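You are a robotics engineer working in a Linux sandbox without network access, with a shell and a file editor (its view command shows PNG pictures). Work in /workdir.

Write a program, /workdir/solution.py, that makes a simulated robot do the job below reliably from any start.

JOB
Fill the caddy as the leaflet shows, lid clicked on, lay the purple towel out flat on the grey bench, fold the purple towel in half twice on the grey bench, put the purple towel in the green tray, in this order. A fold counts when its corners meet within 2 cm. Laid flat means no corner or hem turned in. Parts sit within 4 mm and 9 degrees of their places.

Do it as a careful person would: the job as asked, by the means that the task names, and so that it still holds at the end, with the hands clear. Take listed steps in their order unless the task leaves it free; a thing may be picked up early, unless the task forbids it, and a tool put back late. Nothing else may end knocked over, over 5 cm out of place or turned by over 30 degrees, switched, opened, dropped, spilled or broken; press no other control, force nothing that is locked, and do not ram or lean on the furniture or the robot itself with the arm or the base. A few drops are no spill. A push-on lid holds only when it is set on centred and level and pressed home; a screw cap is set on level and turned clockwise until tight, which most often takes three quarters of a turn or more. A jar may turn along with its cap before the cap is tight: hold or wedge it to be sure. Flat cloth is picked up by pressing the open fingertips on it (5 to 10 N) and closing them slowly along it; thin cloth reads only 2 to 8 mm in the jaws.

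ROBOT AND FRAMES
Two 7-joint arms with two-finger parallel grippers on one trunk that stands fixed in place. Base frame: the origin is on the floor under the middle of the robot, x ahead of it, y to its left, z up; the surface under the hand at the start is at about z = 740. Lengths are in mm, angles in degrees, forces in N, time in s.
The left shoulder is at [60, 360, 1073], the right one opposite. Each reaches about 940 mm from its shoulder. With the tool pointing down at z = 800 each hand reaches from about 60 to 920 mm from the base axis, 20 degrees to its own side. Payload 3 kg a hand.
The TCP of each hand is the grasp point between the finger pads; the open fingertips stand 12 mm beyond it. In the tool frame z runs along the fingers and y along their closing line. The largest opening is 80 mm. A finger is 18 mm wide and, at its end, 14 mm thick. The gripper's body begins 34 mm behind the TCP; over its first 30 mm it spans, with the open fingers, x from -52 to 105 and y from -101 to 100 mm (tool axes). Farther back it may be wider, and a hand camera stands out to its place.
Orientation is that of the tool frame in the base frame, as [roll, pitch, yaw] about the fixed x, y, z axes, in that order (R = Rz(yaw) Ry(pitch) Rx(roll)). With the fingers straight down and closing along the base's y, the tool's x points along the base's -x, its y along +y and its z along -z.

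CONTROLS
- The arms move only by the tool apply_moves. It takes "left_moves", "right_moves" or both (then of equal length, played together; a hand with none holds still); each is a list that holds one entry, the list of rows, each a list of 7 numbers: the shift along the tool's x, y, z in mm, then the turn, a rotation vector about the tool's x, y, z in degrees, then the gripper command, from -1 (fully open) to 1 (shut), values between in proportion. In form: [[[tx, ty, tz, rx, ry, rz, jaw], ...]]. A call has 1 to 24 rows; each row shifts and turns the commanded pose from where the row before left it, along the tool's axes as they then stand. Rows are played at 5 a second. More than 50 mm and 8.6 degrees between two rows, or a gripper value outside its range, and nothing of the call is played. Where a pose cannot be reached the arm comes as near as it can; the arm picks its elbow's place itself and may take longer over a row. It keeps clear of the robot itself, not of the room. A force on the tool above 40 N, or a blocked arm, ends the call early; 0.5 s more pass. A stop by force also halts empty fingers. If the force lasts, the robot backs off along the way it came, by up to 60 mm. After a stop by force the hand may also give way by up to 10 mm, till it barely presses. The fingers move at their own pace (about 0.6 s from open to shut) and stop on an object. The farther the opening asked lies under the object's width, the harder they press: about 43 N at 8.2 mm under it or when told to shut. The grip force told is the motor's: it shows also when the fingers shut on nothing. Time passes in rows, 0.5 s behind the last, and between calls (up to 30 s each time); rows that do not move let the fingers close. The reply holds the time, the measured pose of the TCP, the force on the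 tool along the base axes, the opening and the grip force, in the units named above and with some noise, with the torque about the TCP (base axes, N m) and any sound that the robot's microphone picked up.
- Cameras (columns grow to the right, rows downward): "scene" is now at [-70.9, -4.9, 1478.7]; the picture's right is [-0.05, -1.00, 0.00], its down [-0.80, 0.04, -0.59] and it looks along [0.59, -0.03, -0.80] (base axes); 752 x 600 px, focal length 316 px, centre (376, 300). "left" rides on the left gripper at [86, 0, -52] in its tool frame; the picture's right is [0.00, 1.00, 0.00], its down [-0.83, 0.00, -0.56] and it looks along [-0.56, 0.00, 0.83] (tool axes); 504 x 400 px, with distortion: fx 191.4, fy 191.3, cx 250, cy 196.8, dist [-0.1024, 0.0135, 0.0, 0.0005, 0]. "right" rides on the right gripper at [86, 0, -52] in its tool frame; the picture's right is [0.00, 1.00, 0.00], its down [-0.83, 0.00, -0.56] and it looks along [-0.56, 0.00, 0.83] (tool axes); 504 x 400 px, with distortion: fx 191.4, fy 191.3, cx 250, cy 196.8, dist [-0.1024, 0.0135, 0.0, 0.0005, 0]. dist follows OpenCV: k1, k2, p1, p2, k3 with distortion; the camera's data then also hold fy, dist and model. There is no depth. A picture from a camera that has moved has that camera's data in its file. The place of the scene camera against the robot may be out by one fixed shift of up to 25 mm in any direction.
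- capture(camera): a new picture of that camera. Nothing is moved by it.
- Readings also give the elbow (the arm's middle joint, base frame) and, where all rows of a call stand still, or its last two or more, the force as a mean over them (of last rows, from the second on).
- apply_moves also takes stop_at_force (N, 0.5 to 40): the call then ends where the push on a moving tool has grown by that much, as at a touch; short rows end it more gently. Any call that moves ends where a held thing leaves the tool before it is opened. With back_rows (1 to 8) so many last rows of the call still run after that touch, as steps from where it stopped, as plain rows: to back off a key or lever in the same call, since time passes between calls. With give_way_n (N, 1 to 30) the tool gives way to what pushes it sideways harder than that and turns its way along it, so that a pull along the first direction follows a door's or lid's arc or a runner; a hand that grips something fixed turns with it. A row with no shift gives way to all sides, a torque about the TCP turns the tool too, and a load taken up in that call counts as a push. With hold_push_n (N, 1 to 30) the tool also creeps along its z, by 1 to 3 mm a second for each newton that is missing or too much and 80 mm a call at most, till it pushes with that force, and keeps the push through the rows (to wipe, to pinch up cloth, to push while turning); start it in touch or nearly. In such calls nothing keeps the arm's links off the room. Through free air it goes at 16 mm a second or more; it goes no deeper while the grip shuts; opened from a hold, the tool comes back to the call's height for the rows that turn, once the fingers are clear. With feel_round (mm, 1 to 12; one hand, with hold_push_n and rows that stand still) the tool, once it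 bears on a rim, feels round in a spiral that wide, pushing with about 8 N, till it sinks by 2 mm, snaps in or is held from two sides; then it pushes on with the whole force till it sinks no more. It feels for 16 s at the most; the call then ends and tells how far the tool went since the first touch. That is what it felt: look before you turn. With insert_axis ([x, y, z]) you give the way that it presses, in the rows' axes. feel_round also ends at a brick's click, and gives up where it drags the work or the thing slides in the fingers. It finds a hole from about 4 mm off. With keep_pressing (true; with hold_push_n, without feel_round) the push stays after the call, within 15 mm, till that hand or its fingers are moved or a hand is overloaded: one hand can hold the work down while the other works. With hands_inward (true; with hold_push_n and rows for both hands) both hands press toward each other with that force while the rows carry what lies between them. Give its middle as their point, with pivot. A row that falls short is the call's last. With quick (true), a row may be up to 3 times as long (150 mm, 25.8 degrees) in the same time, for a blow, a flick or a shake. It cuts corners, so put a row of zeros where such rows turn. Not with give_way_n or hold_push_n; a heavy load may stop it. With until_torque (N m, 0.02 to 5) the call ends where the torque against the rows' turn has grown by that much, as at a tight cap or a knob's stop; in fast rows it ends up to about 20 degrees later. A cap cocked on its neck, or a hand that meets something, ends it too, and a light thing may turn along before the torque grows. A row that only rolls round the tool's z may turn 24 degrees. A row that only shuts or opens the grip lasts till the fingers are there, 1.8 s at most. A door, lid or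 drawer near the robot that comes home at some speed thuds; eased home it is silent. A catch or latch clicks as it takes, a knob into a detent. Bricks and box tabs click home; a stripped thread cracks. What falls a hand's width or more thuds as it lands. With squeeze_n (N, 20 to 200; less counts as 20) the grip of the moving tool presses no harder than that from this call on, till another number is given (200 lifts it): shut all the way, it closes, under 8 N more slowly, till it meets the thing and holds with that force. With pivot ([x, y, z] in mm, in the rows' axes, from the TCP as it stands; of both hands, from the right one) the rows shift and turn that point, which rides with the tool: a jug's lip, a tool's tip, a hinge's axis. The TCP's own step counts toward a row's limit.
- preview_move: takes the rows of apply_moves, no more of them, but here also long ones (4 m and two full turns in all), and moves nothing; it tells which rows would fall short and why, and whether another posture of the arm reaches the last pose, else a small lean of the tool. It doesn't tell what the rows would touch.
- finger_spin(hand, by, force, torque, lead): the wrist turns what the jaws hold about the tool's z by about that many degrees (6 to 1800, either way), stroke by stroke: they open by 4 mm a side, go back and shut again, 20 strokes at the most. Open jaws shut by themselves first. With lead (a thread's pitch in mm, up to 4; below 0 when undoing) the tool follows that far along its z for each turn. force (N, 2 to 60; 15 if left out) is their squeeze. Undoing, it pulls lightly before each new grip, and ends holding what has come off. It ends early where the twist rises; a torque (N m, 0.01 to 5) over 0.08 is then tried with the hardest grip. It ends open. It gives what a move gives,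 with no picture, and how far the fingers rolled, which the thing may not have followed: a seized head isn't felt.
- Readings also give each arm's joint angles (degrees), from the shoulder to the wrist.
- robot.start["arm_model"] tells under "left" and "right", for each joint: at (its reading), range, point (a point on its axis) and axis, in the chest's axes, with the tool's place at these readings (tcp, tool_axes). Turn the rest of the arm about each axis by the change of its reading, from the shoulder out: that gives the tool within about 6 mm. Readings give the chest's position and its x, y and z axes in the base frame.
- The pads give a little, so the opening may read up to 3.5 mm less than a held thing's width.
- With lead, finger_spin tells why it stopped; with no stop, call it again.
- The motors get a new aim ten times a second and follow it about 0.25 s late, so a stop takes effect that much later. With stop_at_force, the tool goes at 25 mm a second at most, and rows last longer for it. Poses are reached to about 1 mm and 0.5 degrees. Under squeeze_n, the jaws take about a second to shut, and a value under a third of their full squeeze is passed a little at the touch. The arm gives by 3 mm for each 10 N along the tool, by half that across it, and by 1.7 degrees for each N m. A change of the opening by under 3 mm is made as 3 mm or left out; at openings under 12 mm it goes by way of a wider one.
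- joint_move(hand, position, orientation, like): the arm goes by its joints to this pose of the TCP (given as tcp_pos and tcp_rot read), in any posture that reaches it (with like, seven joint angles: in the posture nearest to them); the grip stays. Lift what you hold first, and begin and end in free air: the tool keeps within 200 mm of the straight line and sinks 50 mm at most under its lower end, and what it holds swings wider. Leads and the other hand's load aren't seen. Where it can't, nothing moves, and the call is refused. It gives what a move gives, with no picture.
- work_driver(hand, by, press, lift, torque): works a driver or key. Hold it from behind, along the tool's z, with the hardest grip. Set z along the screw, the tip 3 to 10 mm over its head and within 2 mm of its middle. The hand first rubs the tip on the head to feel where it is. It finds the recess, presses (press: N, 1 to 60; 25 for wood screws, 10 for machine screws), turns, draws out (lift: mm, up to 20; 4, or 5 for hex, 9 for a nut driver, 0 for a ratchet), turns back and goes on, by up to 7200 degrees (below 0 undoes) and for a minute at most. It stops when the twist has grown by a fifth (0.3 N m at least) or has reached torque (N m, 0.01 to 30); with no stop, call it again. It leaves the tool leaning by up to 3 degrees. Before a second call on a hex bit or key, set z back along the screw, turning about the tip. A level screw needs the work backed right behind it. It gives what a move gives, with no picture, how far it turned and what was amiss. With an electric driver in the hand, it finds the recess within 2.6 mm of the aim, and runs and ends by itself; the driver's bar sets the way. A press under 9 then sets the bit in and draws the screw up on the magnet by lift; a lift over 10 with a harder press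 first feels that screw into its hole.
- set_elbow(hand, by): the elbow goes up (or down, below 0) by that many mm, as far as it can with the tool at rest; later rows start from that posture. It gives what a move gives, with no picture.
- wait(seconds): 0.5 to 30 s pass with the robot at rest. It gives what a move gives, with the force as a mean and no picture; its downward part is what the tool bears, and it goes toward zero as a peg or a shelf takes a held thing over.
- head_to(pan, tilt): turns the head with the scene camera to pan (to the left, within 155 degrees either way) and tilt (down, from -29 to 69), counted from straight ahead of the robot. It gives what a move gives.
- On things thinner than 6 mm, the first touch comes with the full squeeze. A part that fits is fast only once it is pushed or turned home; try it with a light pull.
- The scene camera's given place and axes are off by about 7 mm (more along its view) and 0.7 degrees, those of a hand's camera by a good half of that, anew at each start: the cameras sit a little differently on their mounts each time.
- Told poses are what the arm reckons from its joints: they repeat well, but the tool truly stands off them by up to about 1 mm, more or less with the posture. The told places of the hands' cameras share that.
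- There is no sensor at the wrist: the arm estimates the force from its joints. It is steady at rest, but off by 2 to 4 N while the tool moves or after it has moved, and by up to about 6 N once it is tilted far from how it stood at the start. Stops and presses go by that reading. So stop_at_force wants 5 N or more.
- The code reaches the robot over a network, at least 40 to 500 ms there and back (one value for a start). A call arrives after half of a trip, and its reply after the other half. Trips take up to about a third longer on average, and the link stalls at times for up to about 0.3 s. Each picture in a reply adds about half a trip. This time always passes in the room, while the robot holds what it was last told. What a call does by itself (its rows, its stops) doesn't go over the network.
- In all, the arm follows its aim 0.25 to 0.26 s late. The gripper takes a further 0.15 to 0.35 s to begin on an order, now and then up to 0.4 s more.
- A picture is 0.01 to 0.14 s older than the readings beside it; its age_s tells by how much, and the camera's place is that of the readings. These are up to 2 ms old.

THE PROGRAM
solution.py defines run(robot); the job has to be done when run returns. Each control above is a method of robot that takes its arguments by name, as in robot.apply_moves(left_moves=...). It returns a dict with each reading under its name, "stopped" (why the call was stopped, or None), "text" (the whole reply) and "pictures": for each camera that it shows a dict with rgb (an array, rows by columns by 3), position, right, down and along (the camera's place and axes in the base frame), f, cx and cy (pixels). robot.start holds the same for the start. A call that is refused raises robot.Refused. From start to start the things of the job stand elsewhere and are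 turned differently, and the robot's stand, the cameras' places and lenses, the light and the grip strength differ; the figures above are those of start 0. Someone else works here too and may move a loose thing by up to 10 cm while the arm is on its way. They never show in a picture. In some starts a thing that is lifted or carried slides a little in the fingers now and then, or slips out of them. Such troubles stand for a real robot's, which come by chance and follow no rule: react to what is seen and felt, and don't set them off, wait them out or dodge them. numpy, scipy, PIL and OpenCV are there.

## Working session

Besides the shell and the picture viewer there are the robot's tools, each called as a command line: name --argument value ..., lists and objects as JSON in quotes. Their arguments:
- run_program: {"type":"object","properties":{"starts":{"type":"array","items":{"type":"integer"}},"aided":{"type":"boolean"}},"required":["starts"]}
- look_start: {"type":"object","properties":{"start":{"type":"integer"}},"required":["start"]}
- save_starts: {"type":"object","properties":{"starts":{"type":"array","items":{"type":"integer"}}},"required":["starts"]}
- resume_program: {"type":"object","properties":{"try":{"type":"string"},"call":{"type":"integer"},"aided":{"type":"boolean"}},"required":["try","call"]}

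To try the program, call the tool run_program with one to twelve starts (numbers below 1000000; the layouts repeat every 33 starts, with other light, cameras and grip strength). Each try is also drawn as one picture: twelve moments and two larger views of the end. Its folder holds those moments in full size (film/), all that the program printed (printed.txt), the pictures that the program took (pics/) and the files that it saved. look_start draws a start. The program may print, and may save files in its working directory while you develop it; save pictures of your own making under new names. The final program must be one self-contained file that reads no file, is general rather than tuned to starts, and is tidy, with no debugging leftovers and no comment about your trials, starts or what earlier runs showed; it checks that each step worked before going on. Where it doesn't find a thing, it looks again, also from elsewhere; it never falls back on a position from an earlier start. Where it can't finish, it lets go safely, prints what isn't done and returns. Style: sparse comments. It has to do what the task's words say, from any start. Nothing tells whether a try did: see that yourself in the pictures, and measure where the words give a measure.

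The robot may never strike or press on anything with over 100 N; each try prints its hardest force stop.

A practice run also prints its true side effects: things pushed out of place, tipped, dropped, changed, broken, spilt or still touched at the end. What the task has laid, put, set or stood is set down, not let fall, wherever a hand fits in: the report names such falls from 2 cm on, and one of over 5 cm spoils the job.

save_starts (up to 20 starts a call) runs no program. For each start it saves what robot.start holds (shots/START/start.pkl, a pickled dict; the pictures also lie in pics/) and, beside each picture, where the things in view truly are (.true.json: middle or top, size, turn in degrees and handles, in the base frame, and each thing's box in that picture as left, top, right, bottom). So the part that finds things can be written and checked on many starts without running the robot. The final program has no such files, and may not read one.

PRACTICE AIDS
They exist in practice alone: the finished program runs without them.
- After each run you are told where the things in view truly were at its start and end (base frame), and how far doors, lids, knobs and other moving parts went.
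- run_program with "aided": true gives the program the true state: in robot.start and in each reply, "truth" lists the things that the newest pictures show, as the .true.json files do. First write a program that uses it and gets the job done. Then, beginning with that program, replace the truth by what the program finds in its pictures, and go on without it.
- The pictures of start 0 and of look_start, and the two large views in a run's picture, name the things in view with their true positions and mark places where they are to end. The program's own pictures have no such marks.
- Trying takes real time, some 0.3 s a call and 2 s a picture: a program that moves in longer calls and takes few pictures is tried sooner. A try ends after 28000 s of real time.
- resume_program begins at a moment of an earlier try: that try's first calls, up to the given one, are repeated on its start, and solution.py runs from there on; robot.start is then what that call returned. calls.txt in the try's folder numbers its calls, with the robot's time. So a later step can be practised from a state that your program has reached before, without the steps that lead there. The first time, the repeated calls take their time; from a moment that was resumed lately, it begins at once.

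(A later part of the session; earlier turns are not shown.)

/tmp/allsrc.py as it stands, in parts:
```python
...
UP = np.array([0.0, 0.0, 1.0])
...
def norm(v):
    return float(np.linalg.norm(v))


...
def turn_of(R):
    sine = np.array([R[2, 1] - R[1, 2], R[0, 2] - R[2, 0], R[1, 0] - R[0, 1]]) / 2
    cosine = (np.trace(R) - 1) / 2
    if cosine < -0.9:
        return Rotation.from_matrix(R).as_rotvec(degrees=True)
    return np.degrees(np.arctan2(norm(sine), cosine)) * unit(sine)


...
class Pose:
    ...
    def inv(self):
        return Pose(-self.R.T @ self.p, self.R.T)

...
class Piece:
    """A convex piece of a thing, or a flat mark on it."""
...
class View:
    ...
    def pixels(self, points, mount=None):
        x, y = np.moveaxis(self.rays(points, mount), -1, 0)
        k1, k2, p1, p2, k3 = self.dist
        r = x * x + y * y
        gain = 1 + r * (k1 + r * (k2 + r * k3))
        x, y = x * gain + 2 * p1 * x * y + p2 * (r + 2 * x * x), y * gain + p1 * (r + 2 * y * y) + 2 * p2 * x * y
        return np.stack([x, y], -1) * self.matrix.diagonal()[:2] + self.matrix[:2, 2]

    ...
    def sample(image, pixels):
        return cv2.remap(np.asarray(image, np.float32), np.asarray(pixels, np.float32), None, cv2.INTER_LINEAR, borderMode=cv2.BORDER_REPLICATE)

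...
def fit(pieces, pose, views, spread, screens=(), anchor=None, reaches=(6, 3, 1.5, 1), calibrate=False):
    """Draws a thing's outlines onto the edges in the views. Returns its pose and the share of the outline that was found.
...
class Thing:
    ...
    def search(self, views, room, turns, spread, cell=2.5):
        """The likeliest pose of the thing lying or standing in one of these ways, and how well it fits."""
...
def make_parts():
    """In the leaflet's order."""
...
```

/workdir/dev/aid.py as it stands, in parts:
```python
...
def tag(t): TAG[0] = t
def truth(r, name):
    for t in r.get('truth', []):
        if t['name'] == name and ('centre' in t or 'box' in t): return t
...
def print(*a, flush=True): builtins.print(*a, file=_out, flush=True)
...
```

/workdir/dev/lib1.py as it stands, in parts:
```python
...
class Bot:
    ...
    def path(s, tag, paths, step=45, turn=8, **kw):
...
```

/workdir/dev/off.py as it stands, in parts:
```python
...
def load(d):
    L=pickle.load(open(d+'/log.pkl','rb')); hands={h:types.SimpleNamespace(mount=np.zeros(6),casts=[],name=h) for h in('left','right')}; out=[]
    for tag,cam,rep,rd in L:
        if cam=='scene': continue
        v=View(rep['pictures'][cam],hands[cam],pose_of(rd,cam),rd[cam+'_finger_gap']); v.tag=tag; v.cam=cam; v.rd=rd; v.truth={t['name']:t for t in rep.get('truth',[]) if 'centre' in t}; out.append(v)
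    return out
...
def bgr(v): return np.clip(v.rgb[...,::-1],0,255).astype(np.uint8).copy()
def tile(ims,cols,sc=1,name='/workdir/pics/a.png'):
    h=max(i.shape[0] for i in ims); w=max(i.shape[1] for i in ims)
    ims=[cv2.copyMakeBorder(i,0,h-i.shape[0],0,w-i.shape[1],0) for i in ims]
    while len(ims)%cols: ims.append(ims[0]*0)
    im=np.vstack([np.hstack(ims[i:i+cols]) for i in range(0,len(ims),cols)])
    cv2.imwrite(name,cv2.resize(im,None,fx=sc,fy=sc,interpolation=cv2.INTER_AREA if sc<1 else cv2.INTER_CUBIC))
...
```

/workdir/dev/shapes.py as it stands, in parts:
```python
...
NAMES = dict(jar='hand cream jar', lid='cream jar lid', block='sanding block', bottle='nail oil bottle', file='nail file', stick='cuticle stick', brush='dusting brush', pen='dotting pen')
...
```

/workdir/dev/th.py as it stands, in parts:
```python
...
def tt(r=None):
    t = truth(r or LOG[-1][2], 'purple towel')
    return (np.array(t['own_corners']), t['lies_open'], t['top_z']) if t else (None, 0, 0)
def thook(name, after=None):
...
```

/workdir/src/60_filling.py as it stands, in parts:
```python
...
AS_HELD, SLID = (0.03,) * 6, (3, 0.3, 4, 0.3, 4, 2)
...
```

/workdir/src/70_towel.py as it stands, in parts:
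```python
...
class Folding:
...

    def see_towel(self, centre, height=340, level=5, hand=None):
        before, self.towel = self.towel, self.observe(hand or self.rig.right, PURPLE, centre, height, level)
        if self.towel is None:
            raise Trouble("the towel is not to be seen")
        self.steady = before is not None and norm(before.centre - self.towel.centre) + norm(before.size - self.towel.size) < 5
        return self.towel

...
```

```bash
cd /workdir/dev; cat > ih.py <<'EOF'
from shapes import *
import re,ast
def mount_of(d):
    l=[l for l in open(d+'/out.txt') if l.startswith('>> MOUNT')][-1]
    return np.array([float(x) for x in re.findall(r'-?\d+\.\d*',l.split(']')[0])])
def views(d):
    V=load(d); m=mount_of(d)
    for v in V:
        if v.cam=='right': v.hand.mount=m
    return V
if __name__=='__main__':
    ims=[]; name=sys.argv[1]; P={p.name:p for p in make_parts()}[name]
    for d in sys.argv[2:]:
        d=glob.glob('/workdir/runs/'+d)[0]; V=[v for v in views(d) if v.tag==name+' put_in'][:2]
        for v in V:
            t=v.truth.get(NAMES[name]); print(d[-8:],t and v.tool.inv()(t['centre']),t and {k:t[k] for k in t if k not in('name','box','centre')}, ypr if 0 else '')
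            im=bgr(v); c=v.pixels(np.array([t['centre']]))[0] if t else np.array([250,200])
            x0,y0=int(250-60),int(c[1]-75); im=cv2.resize(im[y0:y0+130,x0:x0+120],None,fx=3.2,fy=3.2,interpolation=cv2.INTER_CUBIC)
            if t:
                for h in (0,35,85):
                    p=(v.pixels(np.array([np.array(t['centre'])+UP*(h-P.height/2)]))[0]-[x0,y0]+.5)*3.2
                    cv2.line(im,(int(p[0]-50),int(p[1])),(int(p[0]-30),int(p[1])),(0,0,255),1); cv2.circle(im,(int(p[0]),int(p[1])),1,(0,0,255),-1)
            ims.append(im)
    tile(ims,4)
EOF
python3 ih.py pen 089_start334 089_start337 089_start356 089_start344
```

```text
start334 [-12.2  -0.2  26.2] {'size': [8.0, 8.0, 111.0], 'yaw': -90.0, 'tilt': 1, 'foot_top_z': [795.0, 906.0]} 
start334 [-12.2  -0.6  25.4] {'size': [8.0, 8.0, 111.0], 'yaw': 179.0, 'tilt': 0, 'foot_top_z': [795.0, 906.0]} 
start337 [-11.4  -0.4  26.8] {'size': [8.0, 8.0, 111.0], 'yaw': -90.0, 'tilt': 0, 'foot_top_z': [795.0, 906.0]} 
start337 [-11.6  -0.4  26.3] {'size': [8.0, 8.0, 111.0], 'yaw': 180.0, 'tilt': 0, 'foot_top_z': [795.0, 907.0]} 
start356 [-5.8 -0.6 26.6] {'size': [8.0, 8.0, 111.0], 'yaw': -90.0, 'tilt': 1, 'foot_top_z': [795.0, 906.0]} 
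start356 [-6.5 -0.3 26.7] {'size': [8.0, 8.0, 111.0], 'yaw': 164.0, 'tilt': 1, 'foot_top_z': [796.0, 907.0]} 
start344 [-6.4  0.1 27.7] {'size': [8.0, 8.0, 111.0], 'yaw': -90.0, 'tilt': 1, 'foot_top_z': [795.0, 906.0]} 
start344 [-6.5 -0.8 28.5] {'size': [8.0, 8.0, 111.0], 'yaw': 164.0, 'tilt': 1, 'foot_top_z': [796.0, 907.0]} 
```

View /workdir/pics/a.png

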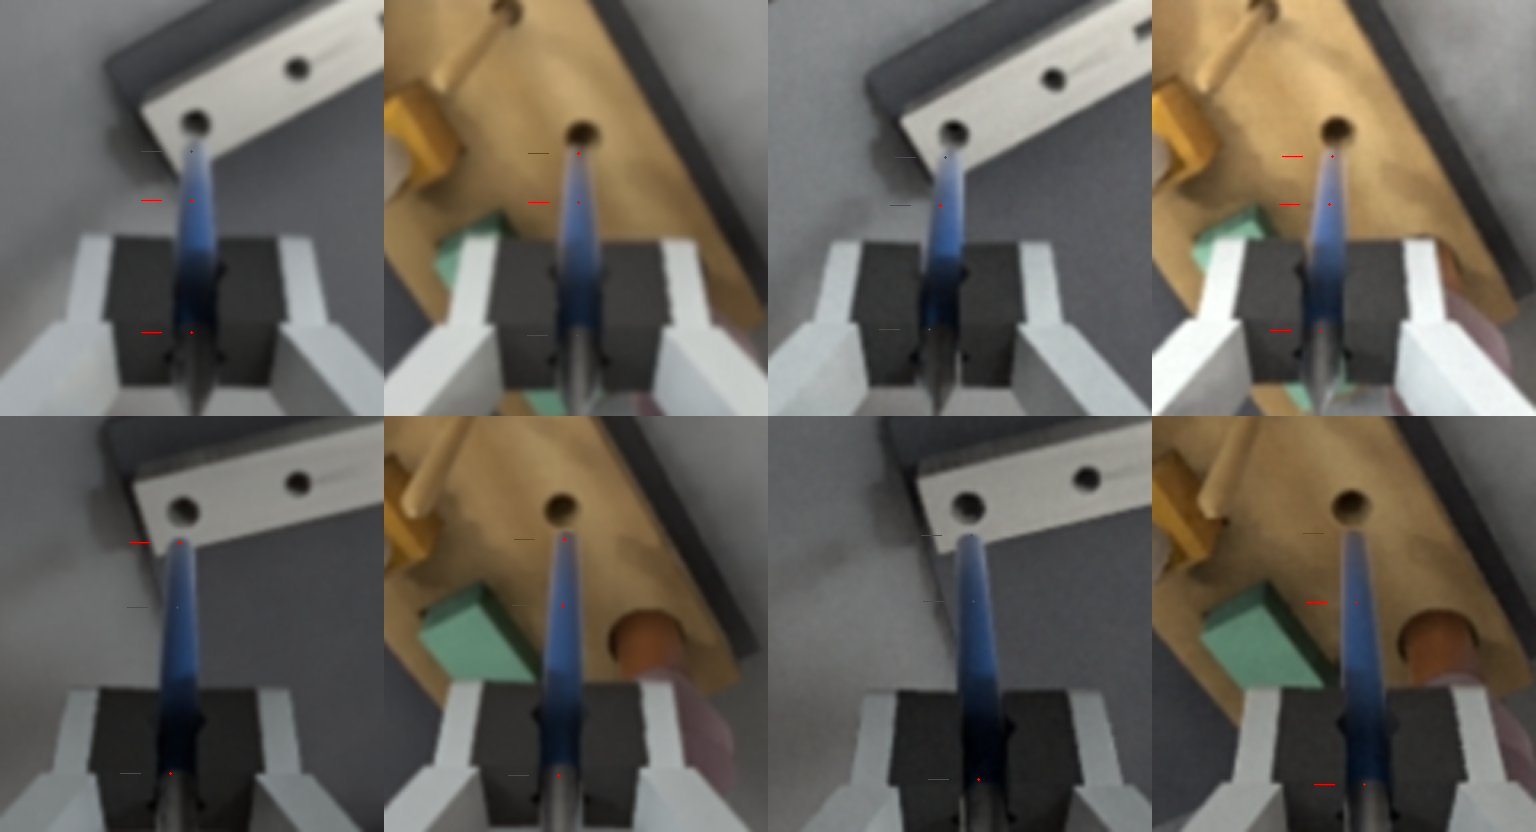

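```bash
cd /workdir/dev; cat > ih2.py <<'EOF'
from ih import *
import os
rows=[]
for d in sorted(glob.glob('/workdir/runs/0[3-9]*')):
    if not os.path.exists(d+'/log.pkl') or not os.path.exists(d+'/out.txt') or 'put_in' not in open(d+'/out.txt').read(): continue
    try: V=views(d)
    except Exception as e: continue
    O=open(d+'/out.txt').read().split('\n')
    picks={}
    for i,l in enumerate(O):
        m=re.match(r"#\d+ (\w+) pick_up apply .*\| r p(\[.*?\]) .* gf (\d+)",l)
        if m and int(m.group(3))>3:
            P=picks.setdefault(m.group(1),[]); p=np.array(eval(m.group(2)))
            if not P or P[-1][1]<i-5: P.append([p,i])
            else: P[-1][1]=i
    last={}
    for v in V:
        if v.cam!='right' or ' ' not in v.tag: continue
        n,what=v.tag.split()[:2]
        if n not in NAMES: continue
        t=v.truth.get(NAMES[n])
        if what=='pick_up' and t:
            c=[p for p,_ in picks.get(n,[]) if norm(p[:2]-v.tool.p[:2])<4]
            last[n]=(Pose(c[0],v.tool.R),t,v) if c else None
        if what=='put_in' and t and last.get(n):
            T0,t0,v0=last[n]; s=v.tool.inv()(t['centre'])-T0.inv()(t0['centre'])
            rows.append((d[14:],n,s,v.tool.R@s,t['tilt'],t0['tilt'],v,T0,t0))
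print(len(rows))
for n in NAMES:
    S=np.array([r[2] for r in rows if r[1]==n]); print(n,len(S),'median',np.median(S,0),'p90',np.percentile(np.abs(S),90,axis=0))
for r in rows:
    if norm(r[2])>2.6 or abs(r[4]-r[5])>3: print(r[0],r[1],'tool',r[2],'world',r[3],'tilt',r[5],'->',r[4],'pitch %.0f'%np.degrees(np.arctan2(r[7].R[2,0],-r[7].R[2,2])))
for r in rows: r[6].maps={}
pickle.dump(rows,open('/tmp/ih.pkl','wb'))
EOF
time python3 ih2.py; ls -la /tmp/ih.pkl
```

```text
321
jar 26 median [-0.1  0.8 -0.5] p90 [0.7 2.1 1. ]
lid 26 median [ 0.1  0.5 -0.5] p90 [0.5 1.1 0.8]
block 36 median [-0.1  0.   0.1] p90 [2.6 1.7 2.8]
bottle 25 median [-0.3  0.5 -0.2] p90 [1.1 1.5 0.6]
file 53 median [ 0.5 -0.1  0.1] p90 [1.2 1.3 0.8]
stick 64 median [0.1 1.3 0. ] p90 [0.9 2.7 0.9]
brush 28 median [-0.1  0.7 -0.1] p90 [0.8 1.8 0.9]
pen 63 median [-0.2 -0.1  0.3] p90 [1.1 1.9 1. ]
044_start22 stick tool [ 0.   2.7 -0.5] world [-2.6 -0.9  0.4] tilt 3 -> 3 pitch -27
044_start22 pen tool [ 0.8 -2.5  0.5] world [-1.5 -2.1 -0.4] tilt 0 -> 1 pitch 13
044_start24 stick tool [ 0.7  2.4 -1. ] world [-2.1 -1.6  0.5] tilt 3 -> 3 pitch -27
044_start24 stick tool [0.6 2.9 0.2] world [-1.2  2.7 -0.4] tilt 3 -> 0 pitch -27
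044_start31 jar tool [-0.8  1.3 -0.6] world [0.8 1.3 0.6] tilt 0 -> 4 pitch -3
044_start31 pen tool [ 0.7  0.5 -0.2] world [0.8 0.2 0.4] tilt 6 -> 1 pitch 21
044_start31 block tool [ -7.7  -0.2 -15.5] world [-1.1 -0.1 17.3] tilt 90 -> 93 pitch -30
044_start32 block tool [1.  0.3 1.1] world [-0.2 -1.2 -0.8] tilt 10 -> 1 pitch 3
044_start9 block tool [-0.3 -0.5  1.3] world [ 0.5  0.  -1.3] tilt 9 -> 2 pitch 21
045_start13 jar tool [-0.2  2.9 -0.3] world [0.2 2.9 0.3] tilt 0 -> 1 pitch -0
045_start13 stick tool [ 0.4  3.  -0.3] world [-2.7 -1.2  0. ] tilt 3 -> 4 pitch -27
045_start15 block tool [ 0.5 -0.3 -0.2] world [ 0.3 -0.5  0.2] tilt 9 -> 2 pitch -9
045_start15 block tool [ 1.1 -0.1 -0.5] world [-0.1  1.1  0.5] tilt 9 -> 1 pitch -10
045_start5 pen tool [-0.1 -2.8  0.2] world [-2.5  1.4 -0.2] tilt 0 -> 0 pitch 22
050_start22 stick tool [1.4 2.6 0.7] world [-2.1  1.9 -1.3] tilt 3 -> 0 pitch -26
050_start24 stick tool [-2.  -2.7  1.6] world [ 1.1  3.6 -0.4] tilt 1 -> 2 pitch -29
050_start24 stick tool [-1.1  2.2  1.1] world [ 2.4  1.1 -0.4] tilt 3 -> 1 pitch -28
050_start24 stick tool [-0.2 -0.5 -0.2] world [ 0.2 -0.5  0.2] tilt 6 -> 1 pitch 7
050_start5 block tool [-1.4  0.3 -0.2] world [-0.3  1.4  0.2] tilt 10 -> 1 pitch 10
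050_start5 block tool [-1.3 -1.7 -0.6] world [1.7 1.3 0.6] tilt 10 -> 0 pitch 10
050_start5 block tool [-3.6 -1.6 -0.6] world [1.7 3.6 0.6] tilt 10 -> 0 pitch 10
050_start5 block tool [-4.6 -1.7 -0.5] world [1.7 4.6 0.5] tilt 10 -> 1 pitch 10
050_start5 block tool [-1.2 -1.2 -0.7] world [1.2 1.2 0.7] tilt 9 -> 0 pitch 10
050_start5 stick tool [-0.2  2.2 -0.1] world [-0.4  2.2  0.2] tilt 4 -> 0 pitch -27
054_start22 stick tool [-0.5  0.5  0.5] world [ 0.8  0.1 -0.3] tilt 5 -> 0 pitch -18
054_start24 stick tool [0.  3.3 0.8] world [-0.5  3.2 -0.7] tilt 3 -> 0 pitch -27
054_start24 pen tool [ 0.2 -2.5 -0. ] world [-2.   1.4  0.1] tilt 6 -> 10 pitch 19
054_start5 pen tool [ 0.3 -1.6  0.1] world [-1.2  1.   0.1] tilt 0 -> 5 pitch 23
088_start13 stick tool [0.7 2.7 0.3] world [-1.1  2.5 -0.6] tilt 3 -> 1 pitch -27
088_start13 stick tool [-0.6 -0.1  0.1] world [ 0.6 -0.1 -0.1] tilt 5 -> 1 pitch 3
088_start2 stick tool [0.1 3.3 0.4] world [-3.2 -0.8 -0.5] tilt 3 -> 4 pitch -27
088_start2 stick tool [1.  2.6 1.1] world [-1.   2.4 -1.5] tilt 3 -> 0 pitch -27
088_start2 pen tool [ 0.6 -2.1  0.1] world [-1.5  1.6  0.1] tilt 0 -> 4 pitch 14
088_start2 block tool [-1.9  1.3  3.4] world [ 0.9 -1.3 -3.8] tilt 0 -> 0 pitch 42
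088_start31 stick tool [-0.7  0.4 -0.5] world [0.5 0.2 0.7] tilt 5 -> 0 pitch -25
088_start31 block tool [-3.3 -1.  -2.1] world [ 1.8 -1.1  3.5] tilt 90 -> 76 pitch -30
088_start31 stick tool [0.9 0.4 0. ] world [-0.9  0.3 -0. ] tilt 5 -> 1 pitch -0
089_start333 stick tool [-0.   2.6 -0.8] world [-0.4  2.6  0.7] tilt 3 -> 0 pitch -27
089_start335 brush tool [-0.7 -1.5 -0.5] world [ 1.3 -1.   0.5] tilt 0 -> 4 pitch 0
089_start335 brush tool [-0.2 -1.4 -0.1] world [ 0.8 -1.1  0.1] tilt 0 -> 4 pitch 0
089_start335 brush tool [ 0.8 -2.1  0.7] world [ 0.4 -2.2 -0.7] tilt 0 -> 5 pitch 0
089_start344 bottle tool [ 0.2  2.9 -0.2] world [1.9 2.2 0.2] tilt 0 -> 1 pitch -0
089_start356 block tool [1.1 1.1 4.9] world [-1.1  0.2 -5. ] tilt 11 -> 2 pitch -23
089_start356 block tool [0.4 1.1 4.4] world [-1.1  0.7 -4.4] tilt 11 -> 10 pitch -23
-rw-r--r-- 1 agent agent 1556036024 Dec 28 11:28 /tmp/ih.pkl
real	0m29.254s
user	0m23.944s
sys	0m5.744s
```

```bash
cd /workdir; rm /tmp/ih.pkl; grep -E "block" runs/089_start351/out.txt | grep -E ">>|pick_up|carry|stop_at" | cut -c1-165 | head -48; grep -E "^   caddy" runs/089_start351/out.txt | tail -4
```

```text
>> CLOSE block True 0.90 err [0.3 0.2 0.7] tilt 10.5/10 yaw 1.0 true miss [-241.  192.  -18.]
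>> PLAN block 5 ('65/9', '89/0', 24, array([ 0. , 18. , 27.5]))
#83 block pick_up apply  t=124.0  | r p[423.2, -92.3, 791.2] f[-1, -1, 0] gap 35.5 gf 0 q[28, 21, 6, 137, 11, 35, 25] e-262 real 221
#84 block pick_up apply  t=126.9  | r p[290.1, -134.0, 803.2] f[0, -1, 0] gap 35.5 gf 0 q[35, 5, 8, 163, -24, 21, 1] e-286 real 225
#86 block pick_up apply {'stop_at_force': 8} t=129.0  | r p[289.9, -133.7, 776.7] f[-2, -1, 0] gap 35.5 gf 0 q[37, 12, 5, 161, -32, 17, 7] e-269 real 229
#87 block pick_up apply  t=130.9 STOP | r p[289.7, -133.3, 777.5] f[0, 0, 0] gap 16.0 gf 28 q[37, 11, 5, 161, -31, 17, 7] e-268 real 232
#88 block pick_up apply  t=131.9  | r p[289.9, -134.9, 798.1] f[0, -2, 0] gap 16.0 gf 28 q[35, 6, 8, 163, -26, 20, 2] e-284 real 234
#89 block carry apply  t=135.6  | r p[537.5, -330.0, 809.4] f[0, -1, 2] gap 16.0 gf 27 q[10, 19, -5, 141, 5, 21, -90] e-337 real 242
>> INHAND block 0.67/0.73 foot [-0. -0. -0.] turn [ 0. -0. -0.]
#93 block put_in apply {'stop_at_force': 6} t=139.9 STOP | r p[538.5, -330.3, 800.5] f[-1, -1, 1] gap 16.0 gf 27 q[9, 20, -4, 140, 5, 20, -91] e-338 real 252
#97 block put_in apply {'stop_at_force': 6} t=144.4 STOP | r p[537.2, -327.7, 801.2] f[1, 1, 1] gap 16.0 gf 27 q[9, 20, -5, 141, 5, 20, -90] e-337 real 260
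#100 block put_in apply {'stop_at_force': 6} t=148.4 STOP | r p[537.4, -330.1, 799.0] f[0, 0, 1] gap 15.8 gf 26 q[8, 20, -4, 141, 5, 19, -90] e-339 real 269
#104 block put_in apply {'stop_at_force': 6} t=153.5 STOP | r p[537.1, -328.2, 798.9] f[-1, 1, 1] gap 16.0 gf 27 q[9, 20, -5, 141, 4, 19, -89] e-336 real 279
#107 block put_in apply {'stop_at_force': 6} t=158.2 STOP | r p[538.0, -332.0, 794.5] f[1, 1, 1] gap 16.0 gf 27 q[8, 21, -4, 141, 4, 18, -90] e-337 real 290
#111 block put_in apply {'stop_at_force': 6} t=163.2 STOP | r p[537.7, -326.3, 798.9] f[0, 1, 1] gap 16.0 gf 27 q[8, 20, -4, 140, 4, 20, -89] e-338 real 300
#114 block put_in apply {'stop_at_force': 6} t=167.8 STOP | r p[536.3, -332.0, 794.5] f[0, -2, 0] gap 16.0 gf 27 q[8, 21, -4, 141, 4, 19, -90] e-339 real 310
>> NOTE lower_in block put_in False tries 7 [ 2.1  1.3 15.8]
#116 block carry apply  t=170.1  | r p[537.1, -328.8, 809.2] f[0, 0, 1] gap 15.8 gf 27 q[8, 18, -4, 141, 4, 21, -89] e-341 real 315
>> INHAND block 0.54/0.78 foot [-2.1  0.2 -1.5] turn [-0.1 -2.1 -0.2]
>> NOTE slid block 0.54/0.78 [-1.7  0.2 -1.4] [-1.1  0.  -1. ]
#120 block put_in apply {'stop_at_force': 6} t=174.6 STOP | r p[538.1, -329.9, 798.6] f[-1, -1, 1] gap 15.8 gf 27 q[10, 20, -6, 141, 1, 19, -86] e-336 real 325
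#123 block put_in apply {'stop_at_force': 6} t=178.8 STOP | r p[537.5, -330.8, 797.3] f[1, -1, 1] gap 15.8 gf 27 q[10, 21, -6, 141, 0, 19, -85] e-335 real 333
#127 block put_in apply {'stop_at_force': 6} t=183.8 STOP | r p[537.0, -329.0, 798.3] f[0, -1, 1] gap 15.8 gf 27 q[10, 20, -5, 140, 0, 20, -85] e-336 real 344
#130 block put_in apply {'stop_at_force': 6} t=187.9 STOP | r p[537.8, -327.7, 798.7] f[0, -2, 1] gap 15.8 gf 27 q[11, 20, -6, 141, -1, 19, -84] e-334 real 351
#133 block put_in apply {'stop_at_force': 6} t=192.2 STOP | r p[537.3, -331.9, 794.5] f[0, 0, 0] gap 15.8 gf 27 q[10, 21, -5, 141, 0, 18, -85] e-336 real 360
#139 block put_in apply {'stop_at_force': 6} t=199.2 STOP | r p[538.2, -333.0, 794.6] f[1, 3, 0] gap 15.8 gf 27 q[9, 21, -5, 140, 0, 19, -85] e-337 real 375
#145 block put_in apply {'stop_at_force': 6} t=206.1 STOP | r p[537.4, -327.6, 797.6] f[1, -1, 1] gap 15.8 gf 27 q[9, 20, -4, 141, -1, 19, -85] e-337 real 390
#149 block put_in apply {'stop_at_force': 6} t=211.2 STOP | r p[537.5, -328.5, 797.0] f[1, -1, 0] gap 15.8 gf 27 q[9, 20, -5, 140, -2, 19, -83] e-336 real 399
#152 block put_in apply {'stop_at_force': 6} t=215.5 STOP | r p[538.3, -325.9, 797.2] f[1, -1, 0] gap 15.8 gf 27 q[10, 21, -5, 140, -2, 19, -83] e-335 real 407
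#155 block put_in apply {'stop_at_force': 6} t=219.8 STOP | r p[536.5, -330.4, 796.1] f[0, 0, 0] gap 15.8 gf 27 q[8, 21, -4, 141, -1, 19, -84] e-338 real 416
#159 block put_in apply {'stop_at_force': 6} t=225.1 STOP | r p[537.0, -333.9, 794.7] f[0, 1, 1] gap 15.8 gf 26 q[8, 21, -5, 141, -2, 19, -84] e-339 real 426
#164 block put_in apply {'stop_at_force': 6} t=231.2 STOP | r p[538.5, -332.3, 795.3] f[0, 0, 1] gap 15.8 gf 27 q[7, 21, -4, 140, -1, 20, -84] e-341 real 438
#169 block put_in apply {'stop_at_force': 6} t=237.1 STOP | r p[536.8, -326.0, 796.6] f[0, 1, -1] gap 15.8 gf 26 q[8, 20, -4, 141, -2, 19, -83] e-338 real 449
#173 block put_in apply {'stop_at_force': 6} t=242.3 STOP | r p[538.8, -329.8, 796.4] f[0, 0, 1] gap 15.8 gf 27 q[8, 21, -4, 140, -3, 19, -83] e-339 real 460
>> NOTE lower_in block put_in False tries 14 [ 0.1 -1.2 16.1]
#175 block carry apply  t=244.6  | r p[537.4, -329.9, 808.2] f[0, 0, 1] gap 15.8 gf 27 q[8, 19, -4, 141, -2, 20, -83] e-341 real 465
>> INHAND block 0.51/0.72 foot [-1.5 -0.1 -1.3] turn [ 0.  -2.7  0.1]
>> NOTE slid block 0.51/0.72 [-1.  -0.1 -1.3] [-0.  -0.6 -1.3]
#179 block put_in apply {'stop_at_force': 6} t=249.4 STOP | r p[537.7, -332.1, 794.9] f[1, 0, 2] gap 15.8 gf 27 q[10, 21, -6, 141, -6, 18, -79] e-336 real 479
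   caddy True [-0.7  0.5  0.8 -0.   0.2 -0.1]
   caddy True [ 0.3  0.7  0.   0.1 -0.1  0. ]
   caddy True [ 0.1  0.5  0.1 -0.   0.  -0.1]
   caddy True [-0.1 -1.1 -0.1  0.   0.   0.1]
```

```bash
cd /workdir/dev; sed -i '/^print(len(rows))/,$d' ih2.py; cat > ih3.py <<'EOF'
from ih2 import *
PP={p.name:p for p in make_parts()}
for d,n,s,w,t1,t0_,v,T0,t0 in rows:
    if n!='brush': continue
    part=PP[n]; held=Pose(T0.inv()([*t0['centre'][:2],t0['foot_top_z'][0]])*[1,0,1],T0.R.T); gap=v.rd['right_finger_gap']
    sq=[1,min(1,(gap+1)/33),1]; pieces=[Piece(held.inv()(held(p.points)*sq),p.colour) for p in part.pieces]; o=''
    for sp in (AS_HELD,(0.05,0.4,0.05,2,0.05,0.05),(0.05,1,0.05,3,0.05,0.05),SLID):
        P,sc=fit(pieces,v.tool*held,[v],sp,(),v.tool,(7,4,2.5,1.2,1)); h=v.tool.inv()*P
        o+=' | %.2f foot%s rx%.1f'%(sc,h.p-held.p,turn_of(h.R@held.R.T)[0])
    print(d[:3],d[9:],'gap%.0f'%gap,s,t1,o)
EOF
python3 ih3.py
```

```text
044 22 gap32 [-0.5  0.7 -0.6] 1  | 0.18 foot[-0.  0. -0.] rx-0.0 | 0.24 foot[-0.   1.6 -0. ] rx-1.2 | 0.24 foot[-0.   1.7 -0. ] rx-1.3 | 0.40 foot[-1.3  0.6 -1.3] rx-0.1
044 24 gap32 [-0.5  1.2 -0.2] 1  | 0.23 foot[-0.  0. -0.] rx-0.0 | 0.36 foot[-0.   0.4 -0. ] rx0.4 | 0.37 foot[-0.   0.1 -0. ] rx0.9 | 0.38 foot[ 0.4  0.7 -1. ] rx-0.0
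044 31 gap32 [-0.8  0.7 -0.5] 2  | 0.16 foot[-0.  0. -0.] rx-0.0 | 0.14 foot[-0.   1.2 -0. ] rx-0.2 | 0.21 foot[-0.   0.6 -0. ] rx0.8 | 0.39 foot[-0.9  0.6  0.1] rx-0.0
044 32 gap32 [ 0.2  0.8 -0.2] 1  | 0.22 foot[-0. -0. -0.] rx-0.0 | 0.20 foot[-0.   1.1 -0. ] rx-0.7 | 0.25 foot[-0.   0.7 -0. ] rx0.3 | 0.37 foot[-2.4  0.5 -0.3] rx-0.0
044 9 gap32 [0.3 0.9 0. ] 1  | 0.19 foot[-0.  0. -0.] rx-0.0 | 0.24 foot[-0.   2.4 -0. ] rx-1.8 | 0.23 foot[-0.   3.1 -0.1] rx-2.4 | 0.35 foot[-1.7  0.1 -0.4] rx0.0
045 13 gap32 [-0.1  1.9 -0.2] 1  | 0.23 foot[-0.  0.  0.] rx-0.0 | 0.32 foot[-0.   1.5 -0. ] rx-0.8 | 0.34 foot[-0.  1. -0.] rx0.1 | 0.34 foot[-2.7  0.9 -0.8] rx-0.1
045 15 gap32 [-0.5  0.5 -0.3] 0  | 0.17 foot[-0.  0. -0.] rx-0.0 | 0.20 foot[-0.   2.5 -0. ] rx-1.8 | 0.21 foot[-0.   3.7 -0.1] rx-2.9 | 0.31 foot[-2.8  0.2 -0.7] rx-0.0
045 5 gap32 [-0.4  0.8 -0.2] 0  | 0.18 foot[0. 0. 0.] rx-0.0 | 0.39 foot[ 0.   1.9 -0. ] rx-1.1 | 0.39 foot[0.  1.4 0. ] rx-0.3 | 0.38 foot[-0.5  1.   0.1] rx-0.2
050 22 gap32 [0.1 0.  0.2] 0  | 0.37 foot[0. 0. 0.] rx-0.0 | 0.38 foot[0.  0.8 0. ] rx-0.5 | 0.38 foot[0.  0.8 0. ] rx-0.5 | 0.38 foot[-0.2  0.4  0.4] rx-0.1
050 24 gap32 [-0.1  0.5  0.4] 0  | 0.35 foot[0. 0. 0.] rx-0.0 | 0.45 foot[0. 1. 0.] rx-0.3 | 0.44 foot[0.  0.6 0. ] rx0.3 | 0.45 foot[-0.5  0.7 -0.4] rx-0.1
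050 5 gap32 [-0.9  0.4  1.3] 1  | 0.22 foot[0. 0. 0.] rx-0.0 | 0.29 foot[ 0.   1.8 -0. ] rx-1.3 | 0.30 foot[ 0.   1.7 -0. ] rx-1.1 | 0.43 foot[-0.6  0.7  1.3] rx-0.2
054 22 gap32 [-0.6 -0.3 -0.2] 1  | 0.30 foot[0. 0. 0.] rx-0.0 | 0.38 foot[-0.   1.9 -0. ] rx-1.4 | 0.37 foot[-0.   1.8 -0. ] rx-1.1 | 0.38 foot[-0.6  0.7  0. ] rx-0.2
054 24 gap32 [0.  1.2 0.3] 1  | 0.42 foot[-0.  0. -0.] rx-0.0 | 0.47 foot[-0. -0. -0.] rx0.5 | 0.45 foot[-0.  -0.3 -0. ] rx0.9 | 0.48 foot[-1.   0.2 -0.9] rx0.0
054 5 gap32 [-0.3 -1.2  1.3] 0  | 0.32 foot[0. 0. 0.] rx-0.0 | 0.29 foot[0.  0.6 0. ] rx-0.4 | 0.28 foot[0.  0.6 0. ] rx-0.3 | 0.42 foot[-0.4  0.3  1.1] rx-0.1
088 13 gap32 [ 0.2  1.7 -0.3] 1  | 0.16 foot[-0.  0. -0.] rx-0.0 | 0.25 foot[-0.   1.6 -0. ] rx-0.8 | 0.32 foot[-0.  1. -0.] rx0.4 | 0.30 foot[-1.4  0.9 -1.1] rx-0.1
088 2 gap32 [ 0.2 -0.6 -0.1] 1  | 0.31 foot[0. 0. 0.] rx-0.0 | 0.34 foot[0.  1.4 0. ] rx-1.0 | 0.35 foot[0.  1.4 0. ] rx-0.9 | 0.35 foot[-0.5  0.5  0.3] rx-0.1
088 31 gap32 [-0.2  0.1  1.5] 0  | 0.31 foot[0. 0. 0.] rx-0.0 | 0.37 foot[-0.   1.4 -0. ] rx-0.9 | 0.38 foot[0.  1.3 0. ] rx-0.5 | 0.40 foot[-3.3  0.5  1.4] rx-0.1
089 333 gap32 [ 0.   0.4 -0.4] 1  | 0.37 foot[-0.  0. -0.] rx-0.0 | 0.36 foot[-0.   0.1 -0. ] rx0.2 | 0.36 foot[-0.  -0.2 -0. ] rx0.6 | 0.36 foot[-0.4  0.2  0.3] rx0.0
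089 334 gap32 [0.5 0.5 0.2] 1  | 0.20 foot[0. 0. 0.] rx-0.0 | 0.38 foot[0. 1. 0.] rx-0.1 | 0.39 foot[0.  0.8 0. ] rx0.3 | 0.38 foot[0.  0.9 0.1] rx-0.1
089 335 gap32 [-0.7 -1.5 -0.5] 4  | 0.23 foot[ 0. -0.  0.] rx0.0 | 0.21 foot[-0.  -3.  -0.1] rx2.5 | 0.21 foot[-0.  -4.3 -0.1] rx3.7 | 0.29 foot[-2.1 -0.7 -0.3] rx0.1
089 335 gap32 [-0.2 -1.4 -0.1] 4  | 0.21 foot[ 0. -0.  0.] rx0.0 | 0.21 foot[-0.  -4.3 -0.1] rx3.6 | 0.22 foot[-0.  -4.9 -0.2] rx4.0 | 0.25 foot[-1.3 -0.9 -0.4] rx0.1
089 335 gap32 [ 0.8 -2.1  0.7] 5  | 0.17 foot[ 0. -0. -0.] rx0.0 | 0.37 foot[-0.  -5.9 -0.2] rx4.6 | 0.39 foot[-0.  -5.9 -0.2] rx4.4 | 0.26 foot[ 1.  -0.8 -0.2] rx0.1
089 335 gap32 [1.2 1.1 0.5] 0  | 0.38 foot[0. 0. 0.] rx-0.0 | 0.38 foot[0.  0.7 0. ] rx-0.3 | 0.39 foot[0.  0.6 0. ] rx-0.1 | 0.40 foot[-1.2  0.4  0.4] rx-0.1
089 337 gap32 [-0.2  1.9  0. ] 1  | 0.28 foot[-0.  0. -0.] rx-0.0 | 0.38 foot[-0.  1. -0.] rx-0.4 | 0.38 foot[-0.   0.7 -0. ] rx0.3 | 0.39 foot[-2.3  0.5  0.1] rx-0.0
089 344 gap32 [-0.7  1.7 -0.4] 0  | 0.20 foot[-0.  0. -0.] rx-0.0 | 0.22 foot[-0.   1.2 -0. ] rx-0.4 | 0.23 foot[-0.   0.9 -0. ] rx0.4 | 0.40 foot[-3.4  0.9 -1.2] rx-0.1
089 348 gap32 [ 0.1  0.9 -0.7] 0  | 0.37 foot[-0. -0. -0.] rx0.0 | 0.36 foot[-0.  -0.1 -0. ] rx-0.1 | 0.36 foot[-0. -0. -0.] rx-0.2 | 0.38 foot[-1.4 -0.2 -0.3] rx0.0
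089 355 gap32 [-0.4  0.7  0.3] 1  | 0.31 foot[-0.  0. -0.] rx-0.0 | 0.36 foot[-0.   0.4 -0. ] rx0.1 | 0.35 foot[-0.   0.4 -0. ] rx0.3 | 0.36 foot[-1.4  0.4  1.1] rx-0.0
089 356 gap32 [ 1.   0.7 -0.1] 1  | 0.33 foot[-0. -0. -0.] rx0.0 | 0.34 foot[-0.  -0.6 -0. ] rx0.5 | 0.33 foot[-0.  -0.6 -0. ] rx0.6 | 0.40 foot[-0.3 -0.3 -0.3] rx0.1
```

```bash
cd /workdir; cat > dev/ft.py <<'EOF'
import sys,glob,re,numpy as np
for p in sys.argv[1].split(','):
  for d in sorted(glob.glob('/workdir/runs/%s*'%p)):
    L=open(d+'/out.txt').read().split('\n'); out=[]; on=False
    for i,l in enumerate(L):
        if l.startswith('>> SEE') and 'FLAT' in l: near=float(re.search(r'near (\d+)',l).group(1)); flat=l[7:]
        if re.match(r'#\d+ fold_across (pinch )?apply',l) and ('hold_push' in l or on):
            if 'hold_push' in l: out.append(d[14:]+' '+flat)
            on=True; P=[np.array(eval(x)) for x in re.findall(r'\| \w p(\[.*?\])',l)]
            m=next((k for k in L[i+1:i+4] if 'live' in k),None); s=''
            if m:
                c=np.array(eval(m.split()[1]))[[1,2,3,0]]; s=' '.join('%s(%d,%d,%d)'%(n,q[0]-near,q[1],q[2]-740) for n,q in zip('ABCD',c))+' top %d'%(float(m.split()[2])-740)
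            out.append('   '+' '.join('(%.0f,%.0f)'%(q[0]-near,q[2]-740) for q in P)+'  '+s)
        if l.startswith('>> SEE') and on: on=False; out.append('   '+l[7:170])
    if out: print('\n'.join(out))
EOF
python3 dev/ft.py 089,088_start13
```

```text
089_start333 #280 [340,280] y1 b7 a1.00 | FLAT [[304,147,4],[307,-131,4],[-28,-136,3],[-32,137,3]] near 284 1.0 8.0
   (133,16) (135,15)  A(287,-218,4) B(-9,-226,3) C(-13,52,3) D(284,60,4) top 21
   (132,47) (133,46)  A(277,-218,4) B(-8,-225,3) C(-10,52,3) D(275,59,4) top 49
   (24,189) (24,190)  A(24,-224,25) B(7,-229,28) C(5,47,29) D(11,48,25) top 192
   (197,26) (197,26)  A(68,-228,3) B(55,-230,4) C(51,46,6) D(57,50,3) top 29
   (197,25) (196,26)  A(67,-228,3) B(55,-230,3) C(48,45,6) D(53,49,3) top 29
   (197,25) (196,26)  A(67,-228,3) B(55,-230,3) C(48,45,6) D(53,49,3) top 28
   (223,149) (222,149)  A(67,-228,3) B(55,-230,3) C(48,45,6) D(53,49,3) top 19
   #298 [174,284] y2 b8 a0.52 sq1.2 true2.9 | STRIP right [-12,-2] left [-5,-4] z[3,6] w[170,170] ledges[0,0] side[0,0] 0.52 19.0
089_start334 #375 [338,278] y1 b8 a0.99 | FLAT [[307,139,4],[308,-138,5],[-27,-142,3],[-29,128,3]] near 288 1.0 7.0
   (136,16) (136,16)  A(289,-98,5) B(-7,-105,3) C(-9,173,3) D(287,180,4) top 21
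   (134,47) (135,47)  A(278,-98,5) B(-7,-104,3) C(-8,173,3) D(277,179,4) top 47
   (23,188) (23,190)  A(10,-97,24) B(-9,-103,29) C(-8,172,30) D(-1,174,25) top 190
   (197,26) (197,26)  A(59,-99,3) B(48,-103,5) C(50,174,7) D(55,179,3) top 27
   (196,26) (196,25)  A(57,-99,3) B(46,-104,5) C(46,173,7) D(50,178,3) top 27
   (196,25) (196,26)  A(57,-99,3) B(46,-104,6) C(45,173,7) D(49,178,3) top 23
   (221,149) (222,149)  A(57,-99,3) B(46,-104,6) C(45,173,7) D(49,178,3) top 16
   #393 [174,284] y1 b9 a0.51 sq0.3 true1.7 | STRIP right [-11,-5] left [-4,-5] z[6,7] w[170,169] ledges[0,0] side[0,0] 0.52 16.0
089_start344 #269 [340,279] y2 b8 a0.99 | FLAT [[300,150,4],[306,-127,5],[-28,-138,3],[-35,133,3]] near 291 1.0 7.0
   (131,16) (136,17)  A(285,-109,5) B(-9,-120,3) C(-16,157,3) D(281,169,4) top 20
   (130,47) (135,47)  A(278,-107,5) B(-7,-119,3) C(-13,157,3) D(272,169,4) top 49
   (23,189) (24,190)  A(15,-118,25) B(2,-125,29) C(-6,150,28) D(1,153,26) top 193
   (197,26) (197,27)  A(76,-119,3) B(59,-127,3) C(53,150,3) D(75,158,3) top 32
   (198,25) (197,26)  A(75,-119,3) B(59,-127,3) C(52,150,3) D(74,157,3) top 32
   (197,25) (197,27)  A(75,-119,3) B(59,-127,3) C(52,150,3) D(74,158,3) top 32
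   (222,149) (223,150)  A(75,-119,3) B(59,-127,3) C(52,150,3) D(74,158,3) top 19
   #287 [175,291] y0 b10 a0.52 sq0.5 true0.2 | STRIP right [-16,-8] left [-22,-8] z[3,3] w[168,171] ledges[0,0] side[0,0] 0.52 19.0
089_start348 #281 [338,279] y2 b8 a0.99 | FLAT [[298,149,4],[307,-128,5],[-30,-140,3],[-39,130,3]] near 291 1.0 7.0
   (128,17) (134,16)  A(287,-104,5) B(1,-123,3) C(-22,155,3) D(277,174,4) top 19
   (126,47) (132,47)  A(277,-103,5) B(3,-124,3) C(-18,152,3) D(268,173,4) top 48
   (23,189) (24,190)  A(9,-108,24) B(5,-131,54) C(-4,144,26) D(3,160,24) top 190
   (196,26) (197,26)  A(57,-113,3) B(66,-129,3) C(48,148,9) D(54,164,3) top 28
   (196,26) (197,25)  A(55,-113,3) B(64,-130,3) C(45,147,9) D(50,164,3) top 27
   (196,25) (197,25)  A(52,-114,3) B(62,-130,3) C(44,146,9) D(50,163,3) top 22
   (222,149) (222,148)  A(52,-114,3) B(62,-130,3) C(44,146,9) D(50,163,3) top 17
   #299 [169,293] y1 b14 a0.51 sq1.0 true0.4 | STRIP right [10,-16] left [-6,-17] z[3,9] w[164,167] ledges[0,0] side[8,6] 0.52 17.0
089_start355 #254 [339,278] y0 b7 a0.99 | FLAT [[316,146,4],[316,-132,5],[-20,-128,3],[-20,142,3]] near 293 1.0 7.0
   (145,16) (145,16)  A(296,-99,5) B(1,-101,3) C(1,177,3) D(297,179,4) top 20
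   (144,46) (144,47)  A(286,-98,5) B(0,-99,3) C(1,176,3) D(287,179,4) top 48
   (24,188) (24,189)  A(20,-103,24) B(5,-107,28) C(1,168,29) D(8,169,25) top 191
   (198,25) (197,26)  A(74,-105,3) B(59,-109,3) C(55,168,3) D(73,172,3) top 31
   (197,24) (197,26)  A(74,-105,3) B(59,-109,3) C(55,167,3) D(73,172,3) top 31
   (197,25) (197,25)  A(74,-105,3) B(59,-109,3) C(55,167,3) D(73,172,3) top 32
   (222,147) (222,149)  A(74,-105,3) B(59,-109,3) C(54,167,3) D(73,172,3) top 19
   #272 [173,284] y0 b9 a0.51 sq0.7 true0.2 | STRIP right [-15,-4] left [-19,-5] z[3,3] w[167,169] ledges[0,0] side[0,0] 0.52 19.0
089_start356 #328 [339,279] y1 b5 a1.00 | FLAT [[307,147,4],[314,-130,5],[-23,-138,3],[-30,134,3]] near 289 1.0 7.0
   (137,16) (142,16)  A(294,-97,5) B(-1,-108,3) C(-10,170,3) D(287,181,4) top 20
   (135,46) (141,47)  A(285,-96,5) B(-1,-107,3) C(-10,170,3) D(278,181,4) top 48
   (24,187) (24,190)  A(20,-103,25) B(4,-108,27) C(-6,167,26) D(5,167,23) top 192
   (197,24) (197,26)  A(76,-105,3) B(60,-110,3) C(50,167,3) D(74,172,3) top 30
   (197,24) (198,26)  A(75,-105,3) B(60,-110,3) C(48,167,3) D(72,172,3) top 30
   (198,25) (197,26)  A(74,-105,3) B(58,-109,3) C(51,168,3) D(78,174,3) top 33
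   (222,148) (223,149)  A(73,-103,3) B(57,-108,3) C(54,170,3) D(81,175,3) top 19
   #346 [175,286] y-1 b9 a0.52 sq-0.2 true-1.6 | STRIP right [-16,-5] left [-27,-5] z[3,3] w[167,172] ledges[0,0] side[0,0] 0.52 19.0
088_start13 #287 [339,279] y1 b6 a1.00 | FLAT [[306,140,4],[307,-137,5],[-28,-138,3],[-30,133,3]] near 287 1.0 8.0
   (134,17) (135,17)  A(287,-113,5) B(0,-118,3) C(1,160,3) D(287,165,4) top 17
   (133,47) (134,48)  A(277,-111,5) B(4,-119,3) C(6,157,3) D(278,166,4) top 48
   (24,190) (24,192)  A(13,-112,25) B(4,-123,50) C(-3,151,45) D(13,161,25) top 192
   (197,27) (198,30)  A(64,-115,3) B(64,-121,8) C(64,155,9) D(63,162,3) top 31
   (197,26) (196,28)  A(61,-115,3) B(61,-121,8) C(61,155,9) D(59,162,3) top 29
   (198,26) (197,26)  A(59,-114,3) B(59,-120,8) C(58,155,9) D(56,162,3) top 26
   (221,150) (222,150)  A(59,-114,3) B(59,-120,8) C(57,155,9) D(56,162,3) top 15
   #308 [169,285] y1 b9 a0.50 sq0.5 true0.6 | STRIP right [0,-6] left [1,-7] z[8,9] w[167,163] ledges[0,0] side[0,4] 0.52 15.0
```

```bash
cd /workdir/dev; cat > sv.py <<'EOF'
from off import *
import itertools
ims=[]
for p in sys.argv[1].split(','):
  for d in sorted(glob.glob('/workdir/runs/%s*'%p)):
    try: V=load(d)
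    except Exception: continue
    for v in V:
        t=v.truth.get('purple towel')
        if v.tag=='see_towel' and t and float(sys.argv[2])<t['lies_open']<float(sys.argv[3]) and v.cam=='right':
            c=np.array(t['own_corners']); m=np.array(t['centre'][:2]); W=int(sys.argv[4]) if len(sys.argv)>4 else 165
            g=np.stack(np.meshgrid(np.arange(W,-W,-.7),np.arange(110,-110,-.7)),-1)[...,::-1]+m
            im=v.sample(v.rgb,v.pixels(np.dstack([g,np.full(g.shape[:2],748.)])))[...,::-1]
            im=np.clip(im*200/np.percentile(im[100:200,150:300],95),0,255).astype(np.uint8).copy()
            for q,n in zip(c[[1,2,3,0]],'ABCD'):
                u=(int((W-(q[1]-m[1]))/.7),int((110-(q[0]-m[0]))/.7)); cv2.circle(im,u,2,(0,0,255),-1); cv2.putText(im,n,u,0,.4,(0,0,255))
            cv2.putText(im,d[14:],(5,12),0,.45,(0,0,255)); ims.append(im)
tile(ims,3)
EOF
python3 sv.py 089 0.49 0.6
```

```text
(no output)
```

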